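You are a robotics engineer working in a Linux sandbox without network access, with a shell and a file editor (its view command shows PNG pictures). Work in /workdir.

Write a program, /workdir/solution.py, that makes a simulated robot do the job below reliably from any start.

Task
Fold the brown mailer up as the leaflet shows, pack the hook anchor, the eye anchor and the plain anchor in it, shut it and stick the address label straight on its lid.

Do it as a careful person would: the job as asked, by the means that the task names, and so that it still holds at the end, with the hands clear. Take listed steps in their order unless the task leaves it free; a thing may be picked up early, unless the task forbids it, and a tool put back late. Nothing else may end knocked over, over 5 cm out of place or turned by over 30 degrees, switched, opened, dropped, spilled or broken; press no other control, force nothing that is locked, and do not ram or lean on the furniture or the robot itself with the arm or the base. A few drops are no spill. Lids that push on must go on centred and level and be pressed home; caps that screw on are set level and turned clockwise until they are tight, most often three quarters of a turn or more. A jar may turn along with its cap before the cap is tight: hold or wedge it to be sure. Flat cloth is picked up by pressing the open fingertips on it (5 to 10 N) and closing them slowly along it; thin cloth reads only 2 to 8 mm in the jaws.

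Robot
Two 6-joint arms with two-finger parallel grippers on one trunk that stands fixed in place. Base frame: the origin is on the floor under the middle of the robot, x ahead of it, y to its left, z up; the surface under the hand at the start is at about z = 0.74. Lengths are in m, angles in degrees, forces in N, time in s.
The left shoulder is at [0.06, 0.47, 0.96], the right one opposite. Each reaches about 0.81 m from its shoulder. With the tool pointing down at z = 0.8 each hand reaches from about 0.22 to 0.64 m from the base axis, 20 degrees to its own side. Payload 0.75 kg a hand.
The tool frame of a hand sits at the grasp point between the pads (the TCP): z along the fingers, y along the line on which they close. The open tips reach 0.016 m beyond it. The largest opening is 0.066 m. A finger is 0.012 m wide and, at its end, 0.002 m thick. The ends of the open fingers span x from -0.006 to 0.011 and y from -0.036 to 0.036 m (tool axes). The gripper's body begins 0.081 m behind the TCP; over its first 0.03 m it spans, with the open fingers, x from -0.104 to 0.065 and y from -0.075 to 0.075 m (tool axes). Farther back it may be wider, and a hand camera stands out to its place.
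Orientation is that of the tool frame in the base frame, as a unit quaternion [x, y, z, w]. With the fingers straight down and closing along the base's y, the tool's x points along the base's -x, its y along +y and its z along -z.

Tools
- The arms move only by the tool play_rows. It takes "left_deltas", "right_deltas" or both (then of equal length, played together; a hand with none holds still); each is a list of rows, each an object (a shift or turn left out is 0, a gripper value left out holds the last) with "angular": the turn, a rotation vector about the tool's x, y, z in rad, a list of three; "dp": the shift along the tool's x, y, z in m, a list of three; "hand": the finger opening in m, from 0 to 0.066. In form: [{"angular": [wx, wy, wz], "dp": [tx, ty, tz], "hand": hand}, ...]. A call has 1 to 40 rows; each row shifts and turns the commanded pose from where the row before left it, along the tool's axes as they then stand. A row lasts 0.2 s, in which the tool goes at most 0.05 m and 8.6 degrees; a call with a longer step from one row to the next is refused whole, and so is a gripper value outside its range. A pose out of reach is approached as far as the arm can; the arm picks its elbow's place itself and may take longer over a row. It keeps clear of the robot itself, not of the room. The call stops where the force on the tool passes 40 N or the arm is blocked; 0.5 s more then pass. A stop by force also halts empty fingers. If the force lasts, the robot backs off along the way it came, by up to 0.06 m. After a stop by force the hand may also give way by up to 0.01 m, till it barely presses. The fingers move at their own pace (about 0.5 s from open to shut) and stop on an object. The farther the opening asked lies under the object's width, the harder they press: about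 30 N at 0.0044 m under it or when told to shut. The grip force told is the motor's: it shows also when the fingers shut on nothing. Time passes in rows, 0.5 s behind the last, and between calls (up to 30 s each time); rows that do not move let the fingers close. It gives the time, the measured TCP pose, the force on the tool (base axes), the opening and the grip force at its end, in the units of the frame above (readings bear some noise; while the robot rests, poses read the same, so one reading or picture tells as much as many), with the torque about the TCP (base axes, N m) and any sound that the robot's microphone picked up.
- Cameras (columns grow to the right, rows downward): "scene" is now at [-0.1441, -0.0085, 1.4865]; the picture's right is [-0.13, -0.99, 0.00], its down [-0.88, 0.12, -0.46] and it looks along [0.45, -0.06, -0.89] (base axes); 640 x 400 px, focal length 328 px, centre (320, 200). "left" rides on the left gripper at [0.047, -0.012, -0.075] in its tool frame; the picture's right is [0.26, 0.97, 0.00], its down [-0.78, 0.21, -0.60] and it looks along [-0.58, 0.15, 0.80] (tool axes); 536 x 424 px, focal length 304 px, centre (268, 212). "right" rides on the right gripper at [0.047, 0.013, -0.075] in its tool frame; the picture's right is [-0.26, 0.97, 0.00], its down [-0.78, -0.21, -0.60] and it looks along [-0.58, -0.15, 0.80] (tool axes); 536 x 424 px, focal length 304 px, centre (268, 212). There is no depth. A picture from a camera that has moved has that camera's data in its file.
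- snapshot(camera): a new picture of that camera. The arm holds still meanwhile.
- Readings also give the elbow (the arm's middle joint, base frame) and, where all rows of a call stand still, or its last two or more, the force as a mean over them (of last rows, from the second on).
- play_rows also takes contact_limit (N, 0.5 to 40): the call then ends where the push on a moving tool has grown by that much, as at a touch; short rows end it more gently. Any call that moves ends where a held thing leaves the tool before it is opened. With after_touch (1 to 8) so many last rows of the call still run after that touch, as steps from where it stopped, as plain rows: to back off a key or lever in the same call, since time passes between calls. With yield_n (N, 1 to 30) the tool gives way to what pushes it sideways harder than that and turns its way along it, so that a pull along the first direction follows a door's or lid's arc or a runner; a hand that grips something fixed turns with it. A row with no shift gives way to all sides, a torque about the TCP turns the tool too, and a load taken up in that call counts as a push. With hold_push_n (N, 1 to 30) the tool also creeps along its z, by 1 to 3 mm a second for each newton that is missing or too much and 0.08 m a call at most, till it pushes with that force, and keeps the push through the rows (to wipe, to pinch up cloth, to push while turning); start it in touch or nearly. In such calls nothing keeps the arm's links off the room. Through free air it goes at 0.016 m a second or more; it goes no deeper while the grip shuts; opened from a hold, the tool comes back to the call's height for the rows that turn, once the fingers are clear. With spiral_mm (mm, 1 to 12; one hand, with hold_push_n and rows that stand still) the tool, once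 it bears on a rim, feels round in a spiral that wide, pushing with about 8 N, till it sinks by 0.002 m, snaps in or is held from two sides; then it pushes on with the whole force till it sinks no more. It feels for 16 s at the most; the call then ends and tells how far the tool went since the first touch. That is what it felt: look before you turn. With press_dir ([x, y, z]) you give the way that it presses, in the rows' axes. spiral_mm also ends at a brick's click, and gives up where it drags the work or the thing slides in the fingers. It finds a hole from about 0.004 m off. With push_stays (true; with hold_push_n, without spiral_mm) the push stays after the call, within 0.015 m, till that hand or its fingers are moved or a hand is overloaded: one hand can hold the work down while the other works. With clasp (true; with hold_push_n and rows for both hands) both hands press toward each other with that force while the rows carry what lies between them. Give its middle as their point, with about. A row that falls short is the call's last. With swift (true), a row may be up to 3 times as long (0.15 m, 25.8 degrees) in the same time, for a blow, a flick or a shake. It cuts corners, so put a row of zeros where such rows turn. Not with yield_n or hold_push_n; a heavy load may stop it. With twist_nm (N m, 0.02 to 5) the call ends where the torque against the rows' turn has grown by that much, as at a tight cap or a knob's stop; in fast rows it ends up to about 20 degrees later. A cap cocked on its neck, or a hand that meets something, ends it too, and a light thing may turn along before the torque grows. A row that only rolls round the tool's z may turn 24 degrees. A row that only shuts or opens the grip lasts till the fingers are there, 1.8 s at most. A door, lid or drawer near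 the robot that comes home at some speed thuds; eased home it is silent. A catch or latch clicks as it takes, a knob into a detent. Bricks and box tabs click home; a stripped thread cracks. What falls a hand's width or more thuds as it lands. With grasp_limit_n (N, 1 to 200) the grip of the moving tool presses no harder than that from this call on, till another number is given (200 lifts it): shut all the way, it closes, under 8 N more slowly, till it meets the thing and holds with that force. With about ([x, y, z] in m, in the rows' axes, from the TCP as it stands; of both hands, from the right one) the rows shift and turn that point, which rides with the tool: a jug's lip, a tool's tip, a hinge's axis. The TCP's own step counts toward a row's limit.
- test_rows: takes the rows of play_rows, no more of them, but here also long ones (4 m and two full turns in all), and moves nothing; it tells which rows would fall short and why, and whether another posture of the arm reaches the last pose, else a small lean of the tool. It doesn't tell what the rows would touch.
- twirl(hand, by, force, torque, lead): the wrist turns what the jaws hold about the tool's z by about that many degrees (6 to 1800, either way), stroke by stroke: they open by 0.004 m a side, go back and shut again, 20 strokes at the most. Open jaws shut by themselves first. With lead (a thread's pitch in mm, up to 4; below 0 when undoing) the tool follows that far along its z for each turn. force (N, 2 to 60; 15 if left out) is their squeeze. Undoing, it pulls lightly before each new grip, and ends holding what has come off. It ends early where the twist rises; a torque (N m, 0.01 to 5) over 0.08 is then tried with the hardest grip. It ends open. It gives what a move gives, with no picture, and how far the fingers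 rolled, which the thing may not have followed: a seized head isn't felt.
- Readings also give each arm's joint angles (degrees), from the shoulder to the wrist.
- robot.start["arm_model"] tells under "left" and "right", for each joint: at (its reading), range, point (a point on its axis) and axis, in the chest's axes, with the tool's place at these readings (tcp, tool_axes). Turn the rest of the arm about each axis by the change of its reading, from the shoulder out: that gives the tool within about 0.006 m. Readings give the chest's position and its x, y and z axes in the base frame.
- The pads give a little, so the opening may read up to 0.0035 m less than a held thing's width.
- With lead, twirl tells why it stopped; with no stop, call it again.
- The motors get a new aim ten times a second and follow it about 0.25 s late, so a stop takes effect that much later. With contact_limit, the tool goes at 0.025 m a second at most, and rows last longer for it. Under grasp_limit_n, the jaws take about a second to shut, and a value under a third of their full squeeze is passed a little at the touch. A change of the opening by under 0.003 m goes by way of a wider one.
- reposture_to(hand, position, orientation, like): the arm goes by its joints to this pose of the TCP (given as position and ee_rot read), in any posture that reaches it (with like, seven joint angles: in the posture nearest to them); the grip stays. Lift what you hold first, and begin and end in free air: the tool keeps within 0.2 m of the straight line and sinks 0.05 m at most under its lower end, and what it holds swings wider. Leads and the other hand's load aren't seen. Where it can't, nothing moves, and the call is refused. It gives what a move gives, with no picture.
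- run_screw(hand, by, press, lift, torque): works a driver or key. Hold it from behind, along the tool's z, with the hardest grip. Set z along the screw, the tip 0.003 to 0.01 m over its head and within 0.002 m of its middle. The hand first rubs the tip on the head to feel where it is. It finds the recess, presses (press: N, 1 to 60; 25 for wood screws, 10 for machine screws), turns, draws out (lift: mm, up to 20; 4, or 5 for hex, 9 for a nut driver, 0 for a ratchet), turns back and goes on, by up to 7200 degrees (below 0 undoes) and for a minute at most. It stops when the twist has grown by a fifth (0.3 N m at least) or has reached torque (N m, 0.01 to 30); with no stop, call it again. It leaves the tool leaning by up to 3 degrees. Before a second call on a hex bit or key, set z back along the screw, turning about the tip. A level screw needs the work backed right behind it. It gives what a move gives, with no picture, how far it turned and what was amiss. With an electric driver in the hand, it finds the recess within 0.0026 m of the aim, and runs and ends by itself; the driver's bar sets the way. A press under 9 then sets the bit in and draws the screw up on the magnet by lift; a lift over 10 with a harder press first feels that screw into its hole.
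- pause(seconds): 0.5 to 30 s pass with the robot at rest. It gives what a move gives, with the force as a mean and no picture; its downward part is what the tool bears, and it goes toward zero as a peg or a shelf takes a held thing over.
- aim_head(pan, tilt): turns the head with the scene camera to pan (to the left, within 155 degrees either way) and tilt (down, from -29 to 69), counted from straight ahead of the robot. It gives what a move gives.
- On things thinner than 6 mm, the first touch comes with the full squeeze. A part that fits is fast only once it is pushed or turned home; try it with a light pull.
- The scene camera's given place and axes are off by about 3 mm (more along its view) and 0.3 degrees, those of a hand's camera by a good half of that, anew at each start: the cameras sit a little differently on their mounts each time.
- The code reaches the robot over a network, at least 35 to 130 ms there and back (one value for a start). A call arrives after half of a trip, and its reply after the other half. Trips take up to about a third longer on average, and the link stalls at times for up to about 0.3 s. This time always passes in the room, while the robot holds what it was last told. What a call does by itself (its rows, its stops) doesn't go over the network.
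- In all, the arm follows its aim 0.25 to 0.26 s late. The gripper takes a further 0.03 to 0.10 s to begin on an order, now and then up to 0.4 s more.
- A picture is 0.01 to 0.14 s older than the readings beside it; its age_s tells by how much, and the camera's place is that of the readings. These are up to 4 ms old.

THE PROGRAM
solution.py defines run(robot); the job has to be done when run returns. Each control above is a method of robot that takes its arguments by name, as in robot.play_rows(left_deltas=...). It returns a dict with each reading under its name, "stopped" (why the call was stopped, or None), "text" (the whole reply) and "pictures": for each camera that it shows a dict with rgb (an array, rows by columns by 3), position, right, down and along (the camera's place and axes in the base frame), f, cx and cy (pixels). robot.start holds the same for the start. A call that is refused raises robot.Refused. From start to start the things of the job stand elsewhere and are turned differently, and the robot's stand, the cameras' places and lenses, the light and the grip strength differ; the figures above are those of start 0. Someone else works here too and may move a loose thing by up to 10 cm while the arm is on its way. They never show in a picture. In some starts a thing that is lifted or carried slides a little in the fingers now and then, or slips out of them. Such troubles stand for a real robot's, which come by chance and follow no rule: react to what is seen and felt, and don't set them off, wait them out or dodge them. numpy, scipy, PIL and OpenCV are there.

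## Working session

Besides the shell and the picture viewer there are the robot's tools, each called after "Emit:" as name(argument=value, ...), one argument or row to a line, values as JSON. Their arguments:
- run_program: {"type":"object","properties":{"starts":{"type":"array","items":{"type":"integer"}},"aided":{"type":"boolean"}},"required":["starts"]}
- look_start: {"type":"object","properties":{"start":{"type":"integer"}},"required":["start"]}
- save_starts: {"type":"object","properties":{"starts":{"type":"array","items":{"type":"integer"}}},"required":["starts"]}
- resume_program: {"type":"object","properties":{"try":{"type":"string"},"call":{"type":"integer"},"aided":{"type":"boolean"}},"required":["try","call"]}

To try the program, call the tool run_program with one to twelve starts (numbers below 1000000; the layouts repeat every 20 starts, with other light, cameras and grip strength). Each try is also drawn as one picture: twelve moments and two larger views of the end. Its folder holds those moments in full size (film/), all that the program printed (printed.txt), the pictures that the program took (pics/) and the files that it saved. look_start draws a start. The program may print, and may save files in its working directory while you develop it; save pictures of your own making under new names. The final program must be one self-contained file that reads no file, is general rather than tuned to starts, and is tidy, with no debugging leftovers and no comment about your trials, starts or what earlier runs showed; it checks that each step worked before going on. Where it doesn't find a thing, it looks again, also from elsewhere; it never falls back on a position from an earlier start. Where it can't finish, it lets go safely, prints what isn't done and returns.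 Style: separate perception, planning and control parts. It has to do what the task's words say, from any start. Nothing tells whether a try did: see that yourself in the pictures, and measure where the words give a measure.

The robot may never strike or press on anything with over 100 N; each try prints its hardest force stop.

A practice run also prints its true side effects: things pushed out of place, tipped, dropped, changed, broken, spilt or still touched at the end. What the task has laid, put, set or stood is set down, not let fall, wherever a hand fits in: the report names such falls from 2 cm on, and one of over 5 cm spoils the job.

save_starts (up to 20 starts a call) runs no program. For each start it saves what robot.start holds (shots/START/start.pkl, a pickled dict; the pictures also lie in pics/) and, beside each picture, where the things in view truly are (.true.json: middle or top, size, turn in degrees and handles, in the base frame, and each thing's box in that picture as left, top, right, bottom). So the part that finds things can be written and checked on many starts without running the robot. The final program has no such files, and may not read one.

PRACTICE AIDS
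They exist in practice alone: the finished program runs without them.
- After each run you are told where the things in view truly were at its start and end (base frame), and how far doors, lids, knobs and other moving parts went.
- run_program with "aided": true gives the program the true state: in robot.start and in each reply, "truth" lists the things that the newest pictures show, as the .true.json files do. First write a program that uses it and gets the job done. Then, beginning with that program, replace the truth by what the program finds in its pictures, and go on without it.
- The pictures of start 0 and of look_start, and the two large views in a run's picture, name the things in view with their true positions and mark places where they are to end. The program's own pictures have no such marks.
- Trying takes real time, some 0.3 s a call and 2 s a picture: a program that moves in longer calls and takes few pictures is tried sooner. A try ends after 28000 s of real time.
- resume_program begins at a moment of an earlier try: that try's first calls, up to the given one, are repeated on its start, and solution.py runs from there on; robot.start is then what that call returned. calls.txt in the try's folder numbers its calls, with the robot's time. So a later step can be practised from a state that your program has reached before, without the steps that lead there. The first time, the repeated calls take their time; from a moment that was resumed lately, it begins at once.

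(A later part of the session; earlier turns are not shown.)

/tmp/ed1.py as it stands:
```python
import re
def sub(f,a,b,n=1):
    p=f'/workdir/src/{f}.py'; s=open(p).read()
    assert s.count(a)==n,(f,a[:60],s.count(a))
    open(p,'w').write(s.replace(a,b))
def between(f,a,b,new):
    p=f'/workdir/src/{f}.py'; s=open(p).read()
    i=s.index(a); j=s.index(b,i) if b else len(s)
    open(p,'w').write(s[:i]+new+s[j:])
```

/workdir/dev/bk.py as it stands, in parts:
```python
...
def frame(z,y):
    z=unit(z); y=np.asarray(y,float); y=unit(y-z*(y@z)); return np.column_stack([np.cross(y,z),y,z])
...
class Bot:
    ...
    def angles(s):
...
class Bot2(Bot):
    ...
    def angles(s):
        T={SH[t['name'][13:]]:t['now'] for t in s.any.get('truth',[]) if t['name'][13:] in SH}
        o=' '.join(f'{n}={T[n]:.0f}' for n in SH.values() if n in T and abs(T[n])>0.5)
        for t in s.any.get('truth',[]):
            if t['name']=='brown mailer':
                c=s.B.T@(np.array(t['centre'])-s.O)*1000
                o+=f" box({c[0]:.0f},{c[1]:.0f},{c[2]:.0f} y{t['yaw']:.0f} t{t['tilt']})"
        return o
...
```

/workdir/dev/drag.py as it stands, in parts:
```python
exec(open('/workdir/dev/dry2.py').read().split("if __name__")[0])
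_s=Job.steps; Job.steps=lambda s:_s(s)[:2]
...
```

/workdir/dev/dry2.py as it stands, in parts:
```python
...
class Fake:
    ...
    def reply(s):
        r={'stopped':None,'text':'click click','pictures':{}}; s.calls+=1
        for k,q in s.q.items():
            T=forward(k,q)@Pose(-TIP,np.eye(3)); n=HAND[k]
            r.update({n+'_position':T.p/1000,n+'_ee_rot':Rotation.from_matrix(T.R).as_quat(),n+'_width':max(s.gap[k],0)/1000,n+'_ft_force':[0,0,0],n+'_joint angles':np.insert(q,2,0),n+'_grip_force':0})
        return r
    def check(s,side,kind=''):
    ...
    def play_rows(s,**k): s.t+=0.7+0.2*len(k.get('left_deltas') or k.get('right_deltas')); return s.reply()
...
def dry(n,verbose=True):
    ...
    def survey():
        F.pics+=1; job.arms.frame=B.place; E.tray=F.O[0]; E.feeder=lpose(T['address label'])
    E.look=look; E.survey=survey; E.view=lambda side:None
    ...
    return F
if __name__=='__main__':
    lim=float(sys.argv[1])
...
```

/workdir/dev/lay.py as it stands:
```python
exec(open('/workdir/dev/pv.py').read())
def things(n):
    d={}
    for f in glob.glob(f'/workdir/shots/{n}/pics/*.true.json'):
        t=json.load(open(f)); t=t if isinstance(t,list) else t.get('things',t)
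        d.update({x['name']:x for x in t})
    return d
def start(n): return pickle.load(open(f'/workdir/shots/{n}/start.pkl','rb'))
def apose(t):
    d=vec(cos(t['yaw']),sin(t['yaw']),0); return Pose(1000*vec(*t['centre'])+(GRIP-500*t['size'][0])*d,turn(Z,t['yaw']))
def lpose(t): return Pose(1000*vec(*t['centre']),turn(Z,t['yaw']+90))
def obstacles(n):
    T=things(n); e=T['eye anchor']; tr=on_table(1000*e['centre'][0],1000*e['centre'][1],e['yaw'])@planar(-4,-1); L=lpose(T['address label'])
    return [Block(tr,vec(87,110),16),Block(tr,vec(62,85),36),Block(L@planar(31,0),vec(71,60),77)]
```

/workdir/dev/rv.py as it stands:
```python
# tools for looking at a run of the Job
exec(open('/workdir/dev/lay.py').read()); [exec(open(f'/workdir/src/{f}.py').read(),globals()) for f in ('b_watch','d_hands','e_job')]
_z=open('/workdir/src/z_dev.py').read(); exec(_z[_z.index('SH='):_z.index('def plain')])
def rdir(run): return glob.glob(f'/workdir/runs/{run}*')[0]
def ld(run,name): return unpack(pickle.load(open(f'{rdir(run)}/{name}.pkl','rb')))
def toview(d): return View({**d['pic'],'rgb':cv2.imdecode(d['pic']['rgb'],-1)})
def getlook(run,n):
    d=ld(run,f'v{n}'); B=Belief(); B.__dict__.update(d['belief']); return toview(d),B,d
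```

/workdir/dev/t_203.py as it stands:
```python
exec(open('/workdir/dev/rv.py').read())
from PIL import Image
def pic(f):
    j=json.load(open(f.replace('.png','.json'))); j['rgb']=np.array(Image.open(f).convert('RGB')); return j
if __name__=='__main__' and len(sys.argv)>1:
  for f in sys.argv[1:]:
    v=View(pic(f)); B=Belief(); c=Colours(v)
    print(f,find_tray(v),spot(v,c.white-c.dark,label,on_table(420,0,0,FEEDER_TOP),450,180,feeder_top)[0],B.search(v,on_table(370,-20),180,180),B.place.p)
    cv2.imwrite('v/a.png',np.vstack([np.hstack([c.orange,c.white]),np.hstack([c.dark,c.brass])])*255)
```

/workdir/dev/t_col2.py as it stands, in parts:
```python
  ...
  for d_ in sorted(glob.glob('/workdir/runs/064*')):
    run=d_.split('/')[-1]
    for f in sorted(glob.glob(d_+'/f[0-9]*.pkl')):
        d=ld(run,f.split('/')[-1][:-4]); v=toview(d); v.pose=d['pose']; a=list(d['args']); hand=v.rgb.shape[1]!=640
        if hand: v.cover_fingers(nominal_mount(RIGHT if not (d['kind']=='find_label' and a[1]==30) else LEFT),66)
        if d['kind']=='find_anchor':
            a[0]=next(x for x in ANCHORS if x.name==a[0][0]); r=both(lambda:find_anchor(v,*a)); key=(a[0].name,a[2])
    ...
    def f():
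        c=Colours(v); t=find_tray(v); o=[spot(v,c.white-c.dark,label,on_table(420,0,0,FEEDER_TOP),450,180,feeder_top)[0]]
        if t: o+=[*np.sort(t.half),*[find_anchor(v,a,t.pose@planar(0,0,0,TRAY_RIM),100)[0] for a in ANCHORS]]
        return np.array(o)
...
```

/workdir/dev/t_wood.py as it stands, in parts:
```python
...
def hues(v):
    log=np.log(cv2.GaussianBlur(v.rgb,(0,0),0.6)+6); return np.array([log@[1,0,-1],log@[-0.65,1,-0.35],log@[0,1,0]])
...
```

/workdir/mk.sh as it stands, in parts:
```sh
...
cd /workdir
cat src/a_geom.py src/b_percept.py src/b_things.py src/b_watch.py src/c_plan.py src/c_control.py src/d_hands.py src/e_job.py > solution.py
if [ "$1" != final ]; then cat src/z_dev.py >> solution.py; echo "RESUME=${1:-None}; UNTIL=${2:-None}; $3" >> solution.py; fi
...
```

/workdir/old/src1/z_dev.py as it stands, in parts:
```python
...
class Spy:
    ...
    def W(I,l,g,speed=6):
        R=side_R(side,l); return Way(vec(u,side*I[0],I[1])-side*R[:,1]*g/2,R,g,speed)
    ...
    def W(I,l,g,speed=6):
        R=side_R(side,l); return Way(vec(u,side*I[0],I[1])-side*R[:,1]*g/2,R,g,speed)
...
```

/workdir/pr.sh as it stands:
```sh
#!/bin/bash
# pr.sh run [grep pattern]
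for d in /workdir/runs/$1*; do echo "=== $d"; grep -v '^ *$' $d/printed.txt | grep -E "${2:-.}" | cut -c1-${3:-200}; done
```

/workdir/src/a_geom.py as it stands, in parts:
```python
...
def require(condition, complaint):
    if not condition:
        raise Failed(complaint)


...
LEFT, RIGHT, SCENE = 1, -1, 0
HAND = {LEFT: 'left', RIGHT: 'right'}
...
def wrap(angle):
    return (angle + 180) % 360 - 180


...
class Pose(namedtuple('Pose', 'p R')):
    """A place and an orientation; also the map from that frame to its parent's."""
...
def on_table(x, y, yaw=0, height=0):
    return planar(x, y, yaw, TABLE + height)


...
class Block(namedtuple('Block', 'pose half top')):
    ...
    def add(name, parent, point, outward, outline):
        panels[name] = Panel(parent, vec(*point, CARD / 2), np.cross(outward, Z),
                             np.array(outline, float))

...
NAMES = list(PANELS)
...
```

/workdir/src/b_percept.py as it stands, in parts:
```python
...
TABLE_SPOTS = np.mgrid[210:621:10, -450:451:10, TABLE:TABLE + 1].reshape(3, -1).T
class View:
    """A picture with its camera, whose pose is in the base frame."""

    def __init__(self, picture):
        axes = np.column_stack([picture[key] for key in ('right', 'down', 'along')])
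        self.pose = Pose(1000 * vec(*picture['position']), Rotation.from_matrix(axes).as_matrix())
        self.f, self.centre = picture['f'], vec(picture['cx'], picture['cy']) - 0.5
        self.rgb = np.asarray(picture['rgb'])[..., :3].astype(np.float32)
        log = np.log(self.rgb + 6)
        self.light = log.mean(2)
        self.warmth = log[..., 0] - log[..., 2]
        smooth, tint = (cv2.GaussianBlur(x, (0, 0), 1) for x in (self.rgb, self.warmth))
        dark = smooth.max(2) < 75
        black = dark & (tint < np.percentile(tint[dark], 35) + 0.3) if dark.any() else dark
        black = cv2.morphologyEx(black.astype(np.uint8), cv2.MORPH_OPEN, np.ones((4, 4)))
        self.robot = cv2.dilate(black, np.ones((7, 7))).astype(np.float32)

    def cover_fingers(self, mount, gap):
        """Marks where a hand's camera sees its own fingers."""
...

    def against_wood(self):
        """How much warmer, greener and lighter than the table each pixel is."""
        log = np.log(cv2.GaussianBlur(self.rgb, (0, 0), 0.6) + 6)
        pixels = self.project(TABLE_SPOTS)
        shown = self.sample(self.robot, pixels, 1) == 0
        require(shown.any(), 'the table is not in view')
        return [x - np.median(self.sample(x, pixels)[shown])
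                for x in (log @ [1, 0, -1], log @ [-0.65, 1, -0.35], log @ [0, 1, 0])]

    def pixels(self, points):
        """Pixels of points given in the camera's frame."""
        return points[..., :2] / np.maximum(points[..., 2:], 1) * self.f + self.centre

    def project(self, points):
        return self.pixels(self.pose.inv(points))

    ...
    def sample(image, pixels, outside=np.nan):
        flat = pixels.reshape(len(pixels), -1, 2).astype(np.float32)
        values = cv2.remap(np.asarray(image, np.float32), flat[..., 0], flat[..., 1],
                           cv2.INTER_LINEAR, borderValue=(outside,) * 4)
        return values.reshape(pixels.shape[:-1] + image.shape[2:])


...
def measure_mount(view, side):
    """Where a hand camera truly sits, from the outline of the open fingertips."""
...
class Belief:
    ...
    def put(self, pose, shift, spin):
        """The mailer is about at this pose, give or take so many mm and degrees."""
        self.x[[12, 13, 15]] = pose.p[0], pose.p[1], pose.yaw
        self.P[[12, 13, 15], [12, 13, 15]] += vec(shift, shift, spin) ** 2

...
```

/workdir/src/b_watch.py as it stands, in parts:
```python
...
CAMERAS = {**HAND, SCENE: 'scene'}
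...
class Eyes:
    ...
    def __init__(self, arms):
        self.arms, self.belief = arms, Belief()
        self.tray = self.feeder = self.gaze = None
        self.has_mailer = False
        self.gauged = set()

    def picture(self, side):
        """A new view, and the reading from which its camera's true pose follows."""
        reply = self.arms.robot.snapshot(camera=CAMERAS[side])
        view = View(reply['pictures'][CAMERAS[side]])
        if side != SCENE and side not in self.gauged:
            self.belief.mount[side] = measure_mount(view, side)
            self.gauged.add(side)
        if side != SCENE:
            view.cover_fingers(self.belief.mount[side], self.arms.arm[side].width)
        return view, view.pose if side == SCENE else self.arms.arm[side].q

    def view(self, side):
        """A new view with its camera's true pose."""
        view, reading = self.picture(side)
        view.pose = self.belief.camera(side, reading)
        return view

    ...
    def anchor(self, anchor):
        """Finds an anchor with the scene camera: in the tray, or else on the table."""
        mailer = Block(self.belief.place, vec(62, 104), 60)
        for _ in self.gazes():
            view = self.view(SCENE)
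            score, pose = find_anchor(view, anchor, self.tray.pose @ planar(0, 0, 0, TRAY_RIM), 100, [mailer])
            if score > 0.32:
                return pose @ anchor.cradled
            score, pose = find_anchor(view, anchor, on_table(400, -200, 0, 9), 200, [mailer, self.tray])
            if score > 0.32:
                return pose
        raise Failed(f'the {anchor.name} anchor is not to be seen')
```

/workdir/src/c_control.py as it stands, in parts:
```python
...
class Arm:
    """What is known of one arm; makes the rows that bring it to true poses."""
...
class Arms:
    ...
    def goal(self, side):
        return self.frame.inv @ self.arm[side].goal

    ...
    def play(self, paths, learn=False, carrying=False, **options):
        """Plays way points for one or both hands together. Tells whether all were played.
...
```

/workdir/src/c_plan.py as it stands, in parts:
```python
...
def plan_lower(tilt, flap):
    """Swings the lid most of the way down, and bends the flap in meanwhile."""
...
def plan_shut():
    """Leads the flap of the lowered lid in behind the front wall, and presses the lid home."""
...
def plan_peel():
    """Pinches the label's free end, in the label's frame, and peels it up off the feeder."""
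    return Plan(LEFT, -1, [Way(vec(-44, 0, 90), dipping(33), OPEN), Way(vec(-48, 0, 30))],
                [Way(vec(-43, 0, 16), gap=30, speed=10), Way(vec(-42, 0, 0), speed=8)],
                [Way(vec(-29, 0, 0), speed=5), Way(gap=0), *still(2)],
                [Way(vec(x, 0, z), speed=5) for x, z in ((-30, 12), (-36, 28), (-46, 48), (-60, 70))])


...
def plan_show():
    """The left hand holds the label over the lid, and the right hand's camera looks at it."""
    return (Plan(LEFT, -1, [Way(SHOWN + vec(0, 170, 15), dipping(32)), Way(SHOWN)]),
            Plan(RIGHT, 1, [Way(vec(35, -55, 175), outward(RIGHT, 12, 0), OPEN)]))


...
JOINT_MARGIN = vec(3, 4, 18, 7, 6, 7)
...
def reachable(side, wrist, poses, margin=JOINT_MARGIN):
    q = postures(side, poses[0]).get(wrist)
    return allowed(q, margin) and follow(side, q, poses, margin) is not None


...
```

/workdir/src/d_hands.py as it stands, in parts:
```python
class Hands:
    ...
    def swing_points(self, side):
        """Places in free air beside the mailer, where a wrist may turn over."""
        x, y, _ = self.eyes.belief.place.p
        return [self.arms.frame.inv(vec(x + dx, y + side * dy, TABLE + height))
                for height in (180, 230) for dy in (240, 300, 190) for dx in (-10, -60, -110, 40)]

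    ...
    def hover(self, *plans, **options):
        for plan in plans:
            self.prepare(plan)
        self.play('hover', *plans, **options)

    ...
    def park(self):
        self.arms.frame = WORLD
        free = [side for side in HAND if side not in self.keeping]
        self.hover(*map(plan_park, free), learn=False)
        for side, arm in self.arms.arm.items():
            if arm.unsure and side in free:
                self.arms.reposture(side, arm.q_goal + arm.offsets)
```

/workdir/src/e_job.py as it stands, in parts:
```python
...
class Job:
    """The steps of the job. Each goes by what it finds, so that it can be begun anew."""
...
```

```bash
cd /workdir; cat > /tmp/e.py <<'E'
exec(open('/tmp/ed1.py').read())
sub('b_percept','''    """A picture with its camera, whose pose is in the base frame."""

    def __init__(self, picture):
''','''    """A picture with its camera, whose pose is in the base frame.

    `wood` is the table's hue in that camera; if not given, it is taken from this picture."""

    def __init__(self, picture, wood=None):
''')
sub('b_percept','''        self.robot = cv2.dilate(black, np.ones((7, 7))).astype(np.float32)
''','''        self.robot = cv2.dilate(black, np.ones((7, 7))).astype(np.float32)
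        self.wood = self.table_hue() if wood is None else wood
''')
between('b_percept','    def against_wood(self):','    def pixels(self','''    def hues(self):
        """How warm, green and light each pixel is."""
        log = np.log(cv2.GaussianBlur(self.rgb, (0, 0), 0.6) + 6)
        return [log @ mix for mix in ([1, 0, -1], [-0.65, 1, -0.35], [0, 1, 0])]

    def table_hue(self):
        pixels = self.project(TABLE_SPOTS)
        shown = self.sample(self.robot, pixels, 1) == 0
        require(shown.any(), 'the table is not in view')
        return [np.median(self.sample(x, pixels)[shown]) for x in self.hues()[:2]]

    def against_wood(self):
        """How much warmer, greener and lighter than the table each pixel is."""
        warmth, green, light = hues = self.hues()
        wood = (np.abs(warmth - self.wood[0] - 0.05) < 0.25) & (np.abs(green - self.wood[1]) < 0.07)
        wood &= light > np.log(70)
        return [x - np.median(x[wood] if wood.any() else x) for x in hues]

''')
sub('b_watch','''        self.gauged = set()
''','''        self.wood = {}      # the table's hue in each camera that has been used
''')
sub('b_watch','''        view = View(reply['pictures'][CAMERAS[side]])
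        if side != SCENE and side not in self.gauged:
            self.belief.mount[side] = measure_mount(view, side)
            self.gauged.add(side)
''','''        view = View(reply['pictures'][CAMERAS[side]], self.wood.get(side))
        if side != SCENE and side not in self.wood:
            self.belief.mount[side] = measure_mount(view, side)
        self.wood[side] = view.wood
''')
sub('b_watch','score > 0.32','score > 0.28',2)
E
python3 /tmp/e.py
sed -i "s/^def toview(d): .*/def toview(d,wood=(0.4,0)): return View({**d['pic'],'rgb':cv2.imdecode(d['pic']['rgb'],-1)},wood)/" dev/rv.py
python3 - <<'E'
p='/workdir/dev/t_col2.py'; s=open(p).read()
s=s.replace("""    run=d_.split('/')[-1]
""","""    run=d_.split('/')[-1]; W={}
    for n in sorted(int(f.split('/')[-1][1:-4]) for f in glob.glob(d_+'/v[0-9]*.pkl'))[:12]:
        d=ld(run,f'v{n}'); side=0 if d['kind']=='search' else d['args'][0]
        if side not in W: W[side]=toview(d,None).wood
    print(run,np.array(list(W.values())).ravel())
""")
s=s.replace("hand=v.rgb.shape[1]!=640\n","hand=v.rgb.shape[1]!=640\n        v.wood=W[0 if not hand else LEFT if (d['kind']=='find_label' and a[1]==30) else RIGHT]\n")
open(p,'w').write(s)
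E
(OMP_NUM_THREADS=1 python3 dev/t_col2.py runs > /tmp/o1 2>&1 &  OMP_NUM_THREADS=1 python3 dev/t_col2.py shots > /tmp/o2 2>&1; wait); cat /tmp/o1 /tmp/o2
```

```text
064_start101 [ 0.43 -0.02  0.33 -0.    0.41 -0.02]
064_start106 [ 0.33 -0.01  0.29 -0.    0.33 -0.  ]
064_start110 [ 0.49 -0.01  0.41 -0.    0.36  0.01]
064_start111 [0.4  0.01 0.38 0.   0.32 0.03]
064_start112 [ 0.38 -0.02  0.29 -0.01  0.35  0.  ]
064_start114 [ 0.38 -0.    0.41 -0.01  0.47 -0.  ]
064_start115 [ 0.38 -0.    0.32  0.01  0.34  0.01]
064_start117 [ 0.38 -0.    0.35 -0.01  0.39 -0.02]
064_start120 [ 0.4   0.01  0.4   0.    0.36 -0.01]
064_start125 [ 0.36 -0.02  0.32  0.01  0.33 -0.  ]
064_start136 [0.37 0.01 0.32 0.01 0.29 0.02]
064_start139 [ 0.41  0.    0.41 -0.01  0.32  0.  ]
('eye', 45) 12 min [0.8 0.8] med [0.84 0.84 0.   0.  ] max [0.89 0.89 0.   0.  ]
('eye', 70) 12 min [0.85 0.85] med [0.87 0.87 0.   0.  ] max [0.88 0.88 0.   0.  ]
('eye', 100) 12 min [0.42 0.42] med [0.6 0.6 0.  0. ] max [0.73 0.73 0.   0.  ]
('hook', 45) 12 min [1.26 1.26] med [1.46 1.46 0.   0.  ] max [1.55 1.55 0.   0.  ]
('hook', 70) 12 min [0.66 0.66] med [0.7 0.7 0.  0. ] max [0.94 0.94 0.   0.  ]
('hook', 100) 12 min [0.51 0.51] med [0.68 0.68 0.   0.  ] max [0.84 0.84 0.   0.  ]
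('label', 20) 7 min [0.67 0.67] med [0.77 0.77 0.   0.  ] max [0.82 0.82 0.74 0.75]
('label', 30) 7 min [0.83 0.83] med [0.89 0.86 0.   0.  ] max [0.94 0.94 0.   0.  ]
('label', 60) 21 min [0.83 0.83] med [0.91 0.91 0.   0.  ] max [0.95 0.95 0.02 0.75]
('plain', 45) 12 min [0.77 0.77] med [0.84 0.84 0.   0.  ] max [0.89 0.89 0.   0.  ]
('plain', 70) 11 min [0.76 0.76] med [0.86 0.85 0.   0.  ] max [0.87 0.87 0.   0.  ]
('plain', 100) 12 min [0.49 0.49] med [0.66 0.66 0.   0.  ] max [0.76 0.76 0.02 0.  ]
336 [  1.41  87.73 109.72   0.58   0.64   0.68] [  1.36  87.41 110.23   0.58   0.61   0.67]
310 [  1.52  87.53 109.79   0.75   0.62   0.72] [  1.59  87.72 109.77   0.76   0.61   0.71]
318 [  1.66  88.59 132.27   0.8    0.52   0.59] [  1.57  88.59 132.15   0.8    0.54   0.61]
316 [  1.61  88.22 110.4    0.64   0.68   0.74] [  1.52  87.39 110.31   0.64   0.69   0.74]
203 [  0.76  94.   127.68   0.62   0.17   0.19] [  1.67  86.93 110.89   0.6    0.36   0.53]
300 [  1.76  88.31 109.87   0.78   0.58   0.66] [  1.76  88.31 109.87   0.78   0.58   0.66]
301 [  1.49  88.12 109.49   0.81   0.62   0.73] [  1.49  88.12 109.49   0.81   0.62   0.73]
302 [  1.51  87.98 110.44   0.82   0.57   0.69] [  1.51  87.98 110.44   0.82   0.57   0.69]
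303 [  1.56  86.15 106.65   0.74   0.5    0.6 ] [  1.55  86.15 106.65   0.74   0.5    0.61]
304 [  1.41  87.83 110.6    0.66   0.6    0.67] [  1.41  87.83 110.6    0.66   0.6    0.67]
305 [  1.49  86.65 110.97   0.62   0.69   0.74] [  1.48  86.84 110.33   0.61   0.69   0.74]
306 [  1.49  87.84 111.13   0.69   0.56   0.65] [  1.49  87.84 111.13   0.69   0.56   0.65]
307 [  1.42  86.56 109.13   0.81   0.57   0.67] [  1.42  86.56 109.13   0.81   0.57   0.67]
308 [  1.44  86.83 109.74   0.72   0.61   0.73] [  1.44  86.84 109.83   0.72   0.61   0.73]
309 [  1.64  86.83 110.13   0.74   0.52   0.59] [  1.63  86.83 110.13   0.74   0.52   0.59]
320 [  1.46  88.42 111.36   0.68   0.55   0.6 ] [  1.46  88.42 111.36   0.68   0.55   0.6 ]
321 [  1.64  87.11 110.18   0.66   0.56   0.62] [  1.64  87.04 110.18   0.66   0.56   0.62]
322 [  1.62  86.86 109.1    0.79   0.57   0.7 ] [  1.62  86.86 109.1    0.79   0.57   0.7 ]
323 [  1.48  87.14 111.18   0.56   0.37   0.6 ] [  1.48  87.14 111.18   0.56   0.37   0.6 ]
324 [  1.51  87.86 109.94   0.68   0.52   0.63] [  1.5   87.86 109.94   0.68   0.52   0.63]
325 [  1.47  86.29 109.15   0.9    0.74   0.78] [  1.47  86.29 109.15   0.9    0.74   0.78]
326 [  1.5   86.77 109.06   0.66   0.45   0.59] [  1.43  86.77 109.06   0.66   0.45   0.59]
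327 [  1.66  87.41 109.57   0.56   0.51   0.6 ] [  1.66  87.41 109.57   0.56   0.51   0.6 ]
328 [  1.44  88.04 110.29   0.72   0.5    0.63] [  1.44  88.04 110.29   0.72   0.5    0.63]
329 [  1.49  86.2  108.73   0.86   0.59   0.67] [  1.49  86.42 108.73   0.86   0.59   0.67]
```

```bash
cd /workdir; cat > /tmp/e.py <<'E'
exec(open('/tmp/ed1.py').read())
between('d_hands','        points = self.swing_points(side)\n        entry','        now = arms.goal(side)','''        points = self.swing_points(side)
        nearer = [(1 - share) * points[0] + share * first.p + 50 * Z for share in (0.5, 0.75, 1)]
        entries = [arms.frame @ Pose(p, first.R) for p in points + nearer]
        entry = next((pose for pose in entries if reachable(
            side, plan.wrist, [pose, arms.frame @ first], JOINT_MARGIN - 3)), None)
        require(entry, f'the {HAND[side]} arm cannot reach its work')
''')
E
python3 /tmp/e.py; cat > dev/t_peel2.py <<'E'
exec(open('/workdir/dev/dry2.py').read().split("if __name__")[0])
for n in range(20):
  o=str(n)
  for site in (on_table(390,-25),on_table(365,-40,-6),on_table(410,-5,6)):
    F=Fake(n); T=things(n); job=Job(F); F.job=job; B=job.belief; B.put(site,0,0); F.step='stick label'
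    for k in NAMES: B.angles[k]=0 if k=='base' else 90
    job.eyes.feeder=lpose(T['address label']); job.eyes.tray=F.O[0]
    row0=Arm.row_to
    def row_to(self,goal,gap,force):
        r=row0(self,goal,gap,force); F.q[self.side]=self.q_goal; F.gap[self.side]=gap; F.check(self.side); return r
    Arm.row_to=row_to
    try:
        job.hands.park(); F.worst={}
        job.arms.frame=job.eyes.feeder; p=plan_peel(); job.hands.hover(p)
        for part in('near','work','leave'): job.hands.play(part,p)
        job.arms.frame=site; job.hands.play('hover',plan_show()[0]); o+=f' ok r{F.rep}'+''.join(f' [{k} {v[0]:.0f}]' for (w,k),v in F.worst.items() if v[0]<5)
    except Failed as e: o+=f' {e}'
    Arm.row_to=row0
  print(o,job.eyes.feeder.p.round(),round(wrap(job.eyes.feeder.yaw)),flush=True)
E
OMP_NUM_THREADS=1 python3 dev/t_peel2.py
```

```text
0 ok r1 ok r1 ok r1 [513. 257. 815.] 8
1 ok r1 ok r1 ok r1 [419. 263. 815.] -5
2 ok r1 ok r1 ok r1 [463. 268. 815.] -2
3 ok r1 ok r1 ok r1 [383. 292. 815.] 0
4 ok r1 ok r1 ok r1 [406. 279. 815.] 2
5 ok r1 ok r1 ok r1 [382. 304. 815.] -12
6 ok r1 ok r1 ok r1 [434. 255. 815.] 25
7 ok r1 ok r1 ok r1 [490. 299. 815.] -28
8 ok r1 ok r1 ok r1 [437. 296. 815.] -24
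9 ok r1 ok r1 ok r1 [469. 300. 815.] 4
10 ok r1 ok r1 ok r1 [428. 286. 815.] -19
11 ok r1 ok r1 ok r1 [494. 303. 815.] 5
12 ok r1 ok r1 ok r1 [512. 290. 815.] -6
13 ok r1 ok r1 ok r1 [460. 323. 815.] -27
14 ok r1 ok r1 ok r1 [436. 296. 815.] -33
15 ok r1 ok r1 ok r1 [394. 270. 815.] 2
16 ok r1 ok r1 ok r1 [395. 322. 815.] -8
17 ok r1 ok r1 ok r1 [414. 286. 815.] -13
18 ok r1 ok r1 ok r1 [493. 302. 815.] 31
19 ok r1 ok r1 ok r1 [430. 260. 815.] -1
```

```bash
cd /workdir; cat dev/lay.py | head -40; sed -n 1,40p dev/clear.py; cat dev/show.py
```

```text
exec(open('/workdir/dev/pv.py').read())
def things(n):
    d={}
    for f in glob.glob(f'/workdir/shots/{n}/pics/*.true.json'):
        t=json.load(open(f)); t=t if isinstance(t,list) else t.get('things',t)
        d.update({x['name']:x for x in t})
    return d
def start(n): return pickle.load(open(f'/workdir/shots/{n}/start.pkl','rb'))
def apose(t):
    d=vec(cos(t['yaw']),sin(t['yaw']),0); return Pose(1000*vec(*t['centre'])+(GRIP-500*t['size'][0])*d,turn(Z,t['yaw']))
def lpose(t): return Pose(1000*vec(*t['centre']),turn(Z,t['yaw']+90))
def obstacles(n):
    T=things(n); e=T['eye anchor']; tr=on_table(1000*e['centre'][0],1000*e['centre'][1],e['yaw'])@planar(-4,-1); L=lpose(T['address label'])
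    return [Block(tr,vec(87,110),16),Block(tr,vec(62,85),36),Block(L@planar(31,0),vec(71,60),77)]
# offline clearance checker
import sys; sys.path.insert(0,'/workdir/src')
exec(open('/workdir/src/a_geom.py').read()); exec(open('/workdir/src/c_control.py').read())
np.set_printoptions(precision=1,suppress=True,linewidth=200)
def poly_pts(o,step=4):
    lo,hi=o.min(0),o.max(0); g=np.stack(np.meshgrid(np.arange(lo[0],hi[0],step),np.arange(lo[1],hi[1],step)),-1).reshape(-1,2)
    c=o.astype(np.float32); g=g[[cv2.pointPolygonTest(c,(float(a),float(b)),False)>=0 for a,b in g]]
    e=np.vstack([np.linspace(a,b,int(np.linalg.norm(b-a)/2)+2) for a,b in zip(o,np.roll(o,-1,0))])
    P=np.vstack([g,e]); return np.c_[P,np.full(len(P),1.5)]
PTS={n:poly_pts(p.outline) for n,p in PANELS.items()}
BOXES={'rail':((-34.5,25.5),(-75,75),(92,122)),'housing':((-106.5,-30),(-35,35),(100,150)),'cam':((25,60),(-25,25),(80,104)),'body':((-34,30),(-45,45),(122,216))}
def gdist(P,g,smin=0):
    x,y,s=P[:,0],abs(P[:,1])-g/2,-P[:,2]; D={}
    D['finger']=np.max([smin-s,s-92,(abs(x)-5-.36*s)*.94,abs(x)-30,.096*np.maximum(s-10,0)-y,(y-2-.46*s)*.91,y-30],0)
    for n,b in BOXES.items():
        d=np.stack([np.maximum(r[0]-c,c-r[1]) for r,c in zip(b,(x,P[:,1],s))]); D[n]=np.where(d.max(0)>0,np.linalg.norm(np.maximum(d,0),axis=0),d.max(0))
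    return D
def gpts(g):
    P=[]
    for s in np.arange(0,93,6.):
        for sg in (1,-1):
            for a in (1,0,-1):
                w=min(30,5+.36*s); P+=[(a*w,sg*(g/2+.096*max(s-10,0)),-s),(a*w,sg*(g/2+min(30,2+.46*s)),-s)]
    for b in BOXES.values():
        G=np.stack(np.meshgrid(*[np.linspace(r[0],r[1],int((r[1]-r[0])/12)+2) for r in b]),-1).reshape(-1,3)*[1,1,-1]; P+=list(G)
    return np.array(P)
def nm(n): return n if isinstance(n,str) else n[0]+''.join('+' if k>0 else '-' for k in n[1:])
Q0={1:vec(40,20,90,0,60,40),-1:vec(40,20,90,0,60,40)}
def check(side,p,R,g,angles={},box=on_table(320,0,0),other=None,lim=12,smin=6,q0=None,show=True,tag=''):
    T=Pose(np.asarray(p,float),R); out={}
    for n in PANELS:
        D=gdist(T.inv(folded(n,angles)(PTS[n])),g,smin)
        k=min(D,key=lambda k:D[k].min()); out[nm(n)+':'+k]=D[k].min()-1.5
    G=gpts(g); far=G[:,2]<-30; W=(box@T)(G)
    out['table']=W[far,2].min()-TABLE
    out['plate']=np.maximum(W[:,0]-180,W[:,2]-830).min()
    out['tray']=np.max([W[:,1]+230,W[:,2]-np.where(W[:,1]<-255,775,757),240-W[:,0]],0).min()
    out['feeder']=np.max([190-W[:,1],W[:,2]-817,345-W[:,0]],0).min()
    if other is not None:
        D=gdist(T.inv(Pose(np.asarray(other[0],float),other[1])(gpts(other[2]))),g); out['other']=min(d.min() for d in D.values())-10
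# show.py run:n ... : picture with the belief's lines after the look
exec(open('/workdir/dev/rv.py').read())
ims=[]
for a in sys.argv[1:]:
    run,n=a.split(':'); v,B,d=getlook(run,int(n))
    if d['kind']=='see':
        side,reading=d['args']; ok=B.see(v,side,reading)
        if not ok:
            ths=found; globals()['found']=lambda f:True; B.see(v,side,reading); globals()['found']=ths
        seen=B.camera(side,reading).inv@B.place
    else:
        reading=v.pose; ok=B.search(v,*d['args']); seen=B.camera(SCENE,reading).inv@B.place
    im=draw(v,seen,B.angles,1.4); cv2.putText(im,f'{a} {ok}',(5,15),0,.5,(255,255,0)); ims.append(im)
grid(ims,2)
```

```bash
cd /workdir; ./pr.sh 064 'shut_lid|shut the lid' 170 | head -90
```

```text
=== /workdir/runs/064_start101
## 358 shut the lid t=1053
361   hover shut_lid:2591 r(46,-150,223) e(-3.6,-0.4,-2.4) F(-9,-6,-2) w65.9 F=86 B=86 Lid=-1 T=62
364   work shut_lid:2591 r(-17,-4,99) e(-0.3,6.4,8.2) F(2,6,3) w51.9 F=86 Lid=47 T=112
366   hover shut_lid:2591 r(-18,-7,94) e(-1.3,3.1,2.5) F(0,5,6) w46.8 F=86 B=91 Lid=54 T=115
368   work shut_lid:2591 r(-51,-13,59) e(1.0,-3.0,-2.3) F(1,2,8) w59.9 F=86 Lid=91 T=88
=== /workdir/runs/064_start106
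## 366 shut the lid t=1019
369   hover shut_lid:2591 r(46,-150,224) e(-3.8,-0.3,-1.2) F(-9,-6,-3) w66.2 F=86 B=87 Lid=-1 T=62
372   work shut_lid:2591 r(-12,-7,95) e(1.7,3.1,5.2) F(4,6,2) w42.7 F=86 Lid=51 T=123
373   hover shut_lid:2591 r(-15,-8,92) e(-1.1,1.7,2.0) F(-0,4,6) w43.5 F=86 B=91 Lid=54 T=120
375   work shut_lid:2591 r(-51,-14,58) e(0.8,-3.6,-2.7) F(1,1,7) w60.3 F=86 Lid=91 T=88
=== /workdir/runs/064_start110
## 382 shut the lid t=1084
385   hover shut_lid:2591 r(47,-151,224) e(-3.0,-1.4,-0.9) F(-10,-6,-3) w66.2 F=87 B=87 Lid=-1 T=61
387   near shut_lid:2591 r(70,-16,201) e(-3.1,0.4,-3.0) F(-15,-14,-4) w49.0
388   work shut_lid:2591 r(-17,-5,96) e(0.2,4.9,5.4) F(4,5,-0) w52.1 F=87 Lid=49 T=113
390   hover shut_lid:2591 r(-18,-8,93) e(-1.2,1.7,2.3) F(1,3,5) w47.4 F=87 B=91 Lid=53 T=116
392   work shut_lid:2591 r(-47,-13,59) e(4.3,-3.3,-1.8) F(0,1,6) w60.2 F=87 Lid=91 T=88
=== /workdir/runs/064_start111
## 341 shut the lid t=982
344   hover shut_lid:2591 r(49,-152,223) e(-0.9,-1.5,-1.8) F(-9,-7,-4) w65.7 F=86 B=86 Lid=-1 T=61
346   near shut_lid:2591 r(71,-15,202) e(-3.5,1.6,-2.2) F(-15,-14,-4) w49.0
347   work shut_lid:2591 r(-13,-4,97) e(-1.7,6.0,7.8) F(-1,-1,2) w39.2 F=86 Lid=54 T=116
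348   hover shut_lid:2591 r(-8,-9,89) e(3.4,0.8,-0.4) F(-1,3,5) w41.9 F=86 B=91 Lid=60 T=111
349   work shut_lid:2591 r(-46,-16,57) e(5.2,-6.2,-3.7) F(-2,-3,7) w60.4 F=86 Lid=91 T=88
=== /workdir/runs/064_start112
## 326 shut the lid t=900
329   hover shut_lid:2591 r(47,-151,223) e(-3.2,-0.8,-2.2) F(-8,-6,-3) w65.1 F=86 B=86 Lid=-1 T=61
332   work shut_lid:2591 r(-19,-13,108) e(5.9,-2.8,5.6) F(7,8,1) w65.8 F=86 Lid=36 T=62
333   hover shut_lid:2591 r(-20,-12,106) e(5.5,-2.2,3.5) F(-4,-10,6) w65.9 F=86 B=91 Lid=37 T=62
334   work shut_lid:2591 r(-42,-6,85) e(10.0,4.3,23.8) F(-3,-6,30) w60.3 F=86 Lid=18 T=101 box(-62,4,-0) tilt3
Trying to shut the lid: the mailer does not look as expected.
346   hover shut_lid:2591 r(0,-174,139) e(0.1,0.6,-1.1) F(-6,-4,0) w65.7 F=86 B=91 Lid=14 T=60
348   hover shut_lid:2591 r(49,-152,224) e(-0.8,-1.8,-1.0) F(-8,-5,-3) w65.7 F=86 B=91 Lid=14 T=60
352   work shut_lid:2591 r(-30,-10,77) e(0.0,0.0,0.0) F(1,1,-2) w51.1 F=86 Lid=70 T=100
Trying to shut the lid: a hand was stopped on its way.
360   hover shut_lid:2591 r(-0,-175,139) e(-0.4,-0.5,-0.8) F(-7,-3,0) w66.1 F=86 B=91 Lid=36 T=66
Trying to shut the lid: the mailer does not look as expected.
END 365 step 14/18 t=1004 ['shut the lid x3 FAILED']
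=== /workdir/runs/064_start114
## 363 shut the lid t=1017
366   hover shut_lid:2591 r(48,-149,224) e(-2.3,1.0,-1.3) F(-10,-6,-3) w66.3 F=86 B=85 Lid=-1 T=61
369   work shut_lid:2591 r(-17,-9,96) e(-0.2,0.9,4.8) F(5,5,3) w48.3 F=86 Lid=49 T=116
370   hover shut_lid:2591 r(-14,-8,99) e(3.4,1.8,7.6) F(-9,-9,10) w54.3 F=86 B=91 Lid=41 T=116
371   work shut_lid:2591 r(-46,-14,59) e(5.2,-4.1,-2.6) F(1,0,14) w59.8 F=85 Lid=91 T=88
=== /workdir/runs/064_start115
## 365 shut the lid t=1042
368   hover shut_lid:2591 r(47,-152,222) e(-2.9,-1.6,-3.3) F(-8,-6,-1) w66.0 F=85~ B=85 Lid=-1 T=62
370   near shut_lid:2591 r(73,-17,202) e(-3.6,-0.9,-2.3) F(-13,-13,-3) w48.7
371   work shut_lid:2591 r(-12,-4,94) e(1.6,5.5,4.4) F(5,5,2) w47.2 F=85 Lid=53 T=113
373   hover shut_lid:2591 r(-17,-9,90) e(-2.9,0.9,-0.2) F(-1,3,5) w47.9 F=85 B=91 Lid=60 T=103
375   work shut_lid:2591 r(-51,-15,58) e(1.0,-4.6,-3.3) F(1,2,8) w60.5 F=84 Lid=91 T=88
=== /workdir/runs/064_start117
## 382 shut the lid t=1092
385   hover shut_lid:2591 r(46,-150,222) e(-3.7,0.3,-2.6) F(-9,-7,-3) w66.2 F=86~ B=85 Lid=-1 T=62
388   work shut_lid:2591 r(-19,-6,96) e(-1.9,3.8,4.8) F(5,10,1) w46.9 F=86 Lid=53 T=111
389   hover shut_lid:2591 r(-18,-9,90) e(-1.0,1.2,-0.6) F(-2,2,5) w49.2 F=86 B=91 Lid=57 T=109
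390   work shut_lid:2591 r(-46,-15,60) e(6.0,-4.8,-1.3) F(-1,-1,6) w60.6 F=86 Lid=91 T=88
=== /workdir/runs/064_start120
## 381 shut the lid t=1042
384   hover shut_lid:2591 r(46,-151,222) e(-4.3,-1.1,-2.9) F(-11,-6,-2) w65.7 F=86 B=86 Lid=-1 T=60
Trying to shut the lid: the mailer does not look as expected.
Trying to shut the lid: the right arm cannot reach its work.
Trying to shut the lid: the right arm cannot reach its work.
END 393 step 14/18 t=1075 ['raise the back wall x2', 'shut the lid x3 FAILED']
=== /workdir/runs/064_start125
## 359 shut the lid t=1078
362   hover shut_lid:2591 r(47,-150,224) e(-3.0,0.4,-1.4) F(-6,-5,-2) w65.9 F=86 B=85 Lid=-1 T=61
365   work shut_lid:2591 r(-13,-2,95) e(-2.0,8.0,5.6) F(2,6,1) w47.3 F=86 Lid=54 T=110
366   hover shut_lid:2591 r(-8,-9,93) e(3.1,1.2,3.8) F(3,7,5) w36.9 F=86 B=91 Lid=59 T=116
367   work shut_lid:2591 r(-46,-15,59) e(5.7,-5.2,-2.5) F(1,0,10) w60.3 F=85 Lid=91 T=88
=== /workdir/runs/064_start136
=== /workdir/runs/064_start139
## 357 shut the lid t=1049
360   hover shut_lid:2591 r(46,-150,224) e(-3.7,0.3,-1.4) F(-10,-7,-2) w65.8 F=85~ B=85 Lid=-1 T=61
363   work shut_lid:2591 r(-15,-4,99) e(2.5,6.3,7.9) F(3,5,2) w47.4 F=85 Lid=48 T=116
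364   hover shut_lid:2591 r(-18,-5,93) e(-0.6,5.4,2.4) F(-0,2,8) w47.2 F=85 B=91 Lid=53 T=116
365   work shut_lid:2591 r(-45,-15,60) e(6.3,-4.7,-0.9) F(1,1,10) w60.1 F=85 Lid=91 T=88
```

```bash
cd /workdir; cat > /tmp/t.py <<'E'
exec(open('/workdir/dev/rv.py').read())
for w in plan_lower(-5,61).work+plan_shut().work: 
    if w.p is not None: print(w.p.round(1),round(w.gap,1))
E
python3 /tmp/t.py; grep -n "TUCK =" old/src_064/c_plan.py; for s in 111 125 114; do d=runs/064_start$s; n=$(grep -E 'work shut_lid' $d/printed.txt | head -1 | cut -d' ' -f1); grep -A3 -E "^($((n-1))|$n|$((n+1))|$((n+2))) " $d/trace.txt | grep -v '^   l' | cut -c1-150; done; grep -n "^347\|^348" runs/064_start111/calls.txt | cut -c1-600
```

```text
[ 72.  -10.  184.8] 48.8
[ 42.1 -10.  174.8] 48.1
[ 22.1 -10.  160.2] 47.5
[  5.2 -10.  142.8] 43.0
[ -8.1 -10.  121.9] 41.7
[-10.2 -10.  100.1] 45.4
[-13.6 -10.   89.7] 45.4
[-16.6 -10.   77.9] 46.6
[-19.1 -10.   74.6] 45.1
[-27.4 -10.   72.6] 44.6
[-41.7 -10.   81.4] 48
[-48.9 -10.   79.7] 60
[-50.6 -10.   71.8] 60
[-51.6 -10.   61.1] 60
370:TUCK = 114      # how far the flap is bent in to pass inside the front wall
346 play_rows t=999
   r [ 71.  -14.6 201.6] e[-3.5  1.6 -2.2] F[-15.1 -13.7  -3.6] w49.0 q[ 41.  47.  38.  14.  84. -45.] c-q[ 0.1 -0.1 -2.3  0.3  0.9  0.7] b[ 0.  -1.1 
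    F=86~ B=86 Lid=-1 T=61 lfe=90~ rfe=90~ lbe=90~ rbe=89 Lo=90~ Ro=90 Lt=82 Rt=89 Li=97~ Ri=90 lw=99 rw=99 | brown [402. -27. 741.] -91.0  | hook  [4
347 play_rows t=1007
   r [-12.8  -4.   96.8] e[-1.7  6.   7.8] F[-1.2 -1.   2.5] w39.2 q[ 55.  31.  90.  -3.  34. -33.] c-q[-0.3 -1.  -0.1 -0.1 -0.1  0.4] b[-0.2 -0.8 -1.
    F=86 B=91 Lid=54 T=116 lfe=90~ rfe=90~ lbe=90~ rbe=89~ Lo=90~ Ro=90 Lt=82 Rt=89 Li=97~ Ri=90 lw=98 rw=98 | brown [412. -23. 741.] -90.0  | hook  [
348 play_rows t=1008
   r [-7.8 -9.2 88.6] e[ 3.4  0.8 -0.4] F[-1.2  2.6  5.3] w41.9 q[ 54.  31.  90.  -3.  33. -34.] c-q[-0.7 -0.3  0.1 -0.2  0.3  0.3] b[-0.6 -0.5 -0.9  
    F=86 B=91 Lid=60 T=111 lfe=90~ rfe=90~ lbe=90~ rbe=89~ Lo=90~ Ro=90 Lt=82 Rt=89 Li=97~ Ri=90 lw=98 rw=98 | brown [420. -26. 741.] -88.0  | hook  [
349 play_rows t=1014
   r [-46.4 -16.2  57.4] e[ 5.2 -6.2 -3.7] F[-2.1 -2.6  6.7] w60.4 q[ 53.  35.  89.  12.  41. -44.] c-q[ 0.1 -0.   0.3  0.3  0.7  0.3] b[-0.4 -0.8 -0.
    F=86 B=91 Lid=91 T=88 lfe=90~ rfe=90~ lbe=90~ rbe=89~ Lo=90~ Ro=90 Lt=82 Rt=89 Li=97~ Ri=90 lw=98 rw=98 | brown [410. -30. 741.] -88.0  | hook  [4
364 play_rows t=1095
   r [ 74.6 -17.1 200.3] e[-1.5 -0.9 -3.5] F[-13.5 -13.2  -3.3] w48.7 q[ 41.  44.  43.  16.  83. -48.] c-q[ 0.1  0.2 -2.5  0.2  0.9  0.3] b[-0.2 -0.9 
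    F=86~ B=85 Lid=-1 T=61 lfe=90~ rfe=89~ lbe=90~ rbe=89 Lo=90~ Ro=90 Lt=85 Rt=88 Li=94~ Ri=91 lw=99 rw=99 | brown [393. -27. 741.] -92.0  | hook  [4
365 play_rows t=1104
   r [-13.1  -2.   94.6] e[-2.   8.   5.6] F[2.3 5.8 0.8] w47.3 q[ 55.  31.  91.  -3.  35. -34.] c-q[-0.5 -1.2  0.2 -0.  -0.1 -0.1] b[-0.3 -0.5 -1.5  
    F=86 B=91 Lid=54 T=110 lfe=90~ rfe=89~ lbe=90~ rbe=89~ Lo=90~ Ro=90 Lt=85 Rt=88 Li=94~ Ri=91 lw=99 rw=98 | brown [402. -24. 741.] -92.0  | hook  [
366 play_rows t=1105
   r [-8.  -8.8 92.8] e[3.1 1.2 3.8] F[2.8 7.1 4.6] w36.9 q[ 54.  31.  91.  -3.  35. -35.] c-q[-0.9 -1.1  0.4 -0.1 -0.3  0. ] b[-0.7 -0.5 -0.7  0.3  0
    F=86 B=91 Lid=59 T=116 lfe=90~ rfe=89~ lbe=90~ rbe=89~ Lo=90~ Ro=90 Lt=85 Rt=88 Li=94~ Ri=91 lw=99 rw=98 | brown [409. -28. 741.] -89.0  | hook  [
367 play_rows t=1110
   r [-45.9 -15.2  58.6] e[ 5.7 -5.2 -2.5] F[ 1.3  0.3 10.5] w60.3 q[ 53.  34.  90.  14.  42. -46.] c-q[-0.1  0.4  0.5  0.   0.5  0.1] b[-0.6 -0.5 -0.
    F=85 B=91~ Lid=91 T=88 lfe=90 rfe=89~ lbe=90~ rbe=89~ Lo=90~ Ro=90 Lt=85 Rt=88 Li=94~ Ri=91 lw=99 rw=98 | brown [408. -29. 741.] -89.0  | hook  [4
368 play_rows t=1034
   r [ 77.4 -15.2 202.5] e[-1.3  1.  -1.4] F[-3.3 -3.   0.9] w48.6 q[ 41.  48.  36.  15.  88. -51.] c-q[-0.  -0.6 -0.7  0.4 -0.1 -0.2] b[-0.2 -0.9 -0.
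    F=86~ B=85 Lid=-1 T=61 lfe=89~ rfe=89~ lbe=89~ rbe=89 Lo=90~ Ro=90 Lt=88 Rt=88 Li=91~ Ri=92 lw=99 rw=99 | brown [392. -29. 741.] -89.0  | hook  [4
369 play_rows t=1042
   r [-17.3  -9.1  95.9] e[-0.2  0.9  4.8] F[5.1 4.6 3.3] w48.3 q[ 55.  29.  94.  -2.  34. -40.] c-q[-0.1 -1.  -0.   0.3  0.  -0.2] b[-0.4 -1.1 -0.2  
    F=86 B=91 Lid=49 T=116 lfe=89~ rfe=89~ lbe=89~ rbe=89~ Lo=90~ Ro=90 Lt=88 Rt=88 Li=91~ Ri=92 lw=99 rw=99 | brown [391. -29. 741.] -89.0  | hook  [
370 play_rows t=1043
   r [-13.7  -8.2  98.7] e[3.4 1.8 7.6] F[-9.4 -8.6  9.6] w54.3 q[ 54.  29.  93.  -2.  35. -41.] c-q[-0.6  0.5 -0.4  0.3 -0.3 -0.4] b[-0.5 -0.6 -0.5  
    F=86 B=91 Lid=41 T=116 lfe=89~ rfe=89~ lbe=89~ rbe=89~ Lo=90~ Ro=90 Lt=88 Rt=88 Li=91~ Ri=92 lw=99 rw=98 | brown [389. -28. 741.] -89.0  | hook  [
371 play_rows t=1048
   r [-46.4 -14.1  58.5] e[ 5.2 -4.1 -2.6] F[ 0.6  0.4 13.6] w59.8 q[ 52.  34.  91.  14.  42. -52.] c-q[ 0.1  0.6  0.8 -0.   0.5  0.2] b[-0.3 -0.3  0.
    F=85 B=91 Lid=91 T=88 lfe=89~ rfe=89~ lbe=89~ rbe=89~ Lo=90~ Ro=90 Lt=88 Rt=87 Li=91~ Ri=92 lw=99 rw=98 | brown [379. -33. 741.] -91.0  | hook  [4
347:347 1006.9 s play_rows
348:348 1008.2 s play_rows
```

```bash
cd /workdir; cp solution.py old/solution_before_066.py; cat > solution.py <<'E'
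def run(robot):
    def go(*gaps,move=0.0):
        r=robot.play_rows(right_deltas=[{'dp':[move*(-1)**i,0,0],**({} if g is None else {'hand':g/1000})} for i,g in enumerate(gaps)])
        print(gaps,move,'t=%.2f w=%.1f f=%.1f'%(r['clock'],1000*r['right_width'],r['right_grip_force']))
    go(48.8,48.8,48.8); go(48.8); go(48.1); go(48.1); go(None); go(47.5,43,41.7,48.5,48.4,move=0.002); go(48.4,move=0.002); go(48.4,move=0.002); go(None)
    go(47,46,45,44,43,42,move=0.002); go(42); go(None); go(43,44,45,46,47,48,move=0.002); go(48); go(None)
    go(44.5,move=0.002); go(44.5); go(41,move=0.002); go(41); go(44.5,move=0.002); go(44.5)
    go(44.4,move=0.002); go(None,move=0.002);go(44.3,44.2,move=0.002); go(44.2,move=0.002); go(None)
    r=robot.play_rows(right_deltas=[{'hand':0.043}]); print(r['text'])
E
```

```text
(no output)
```

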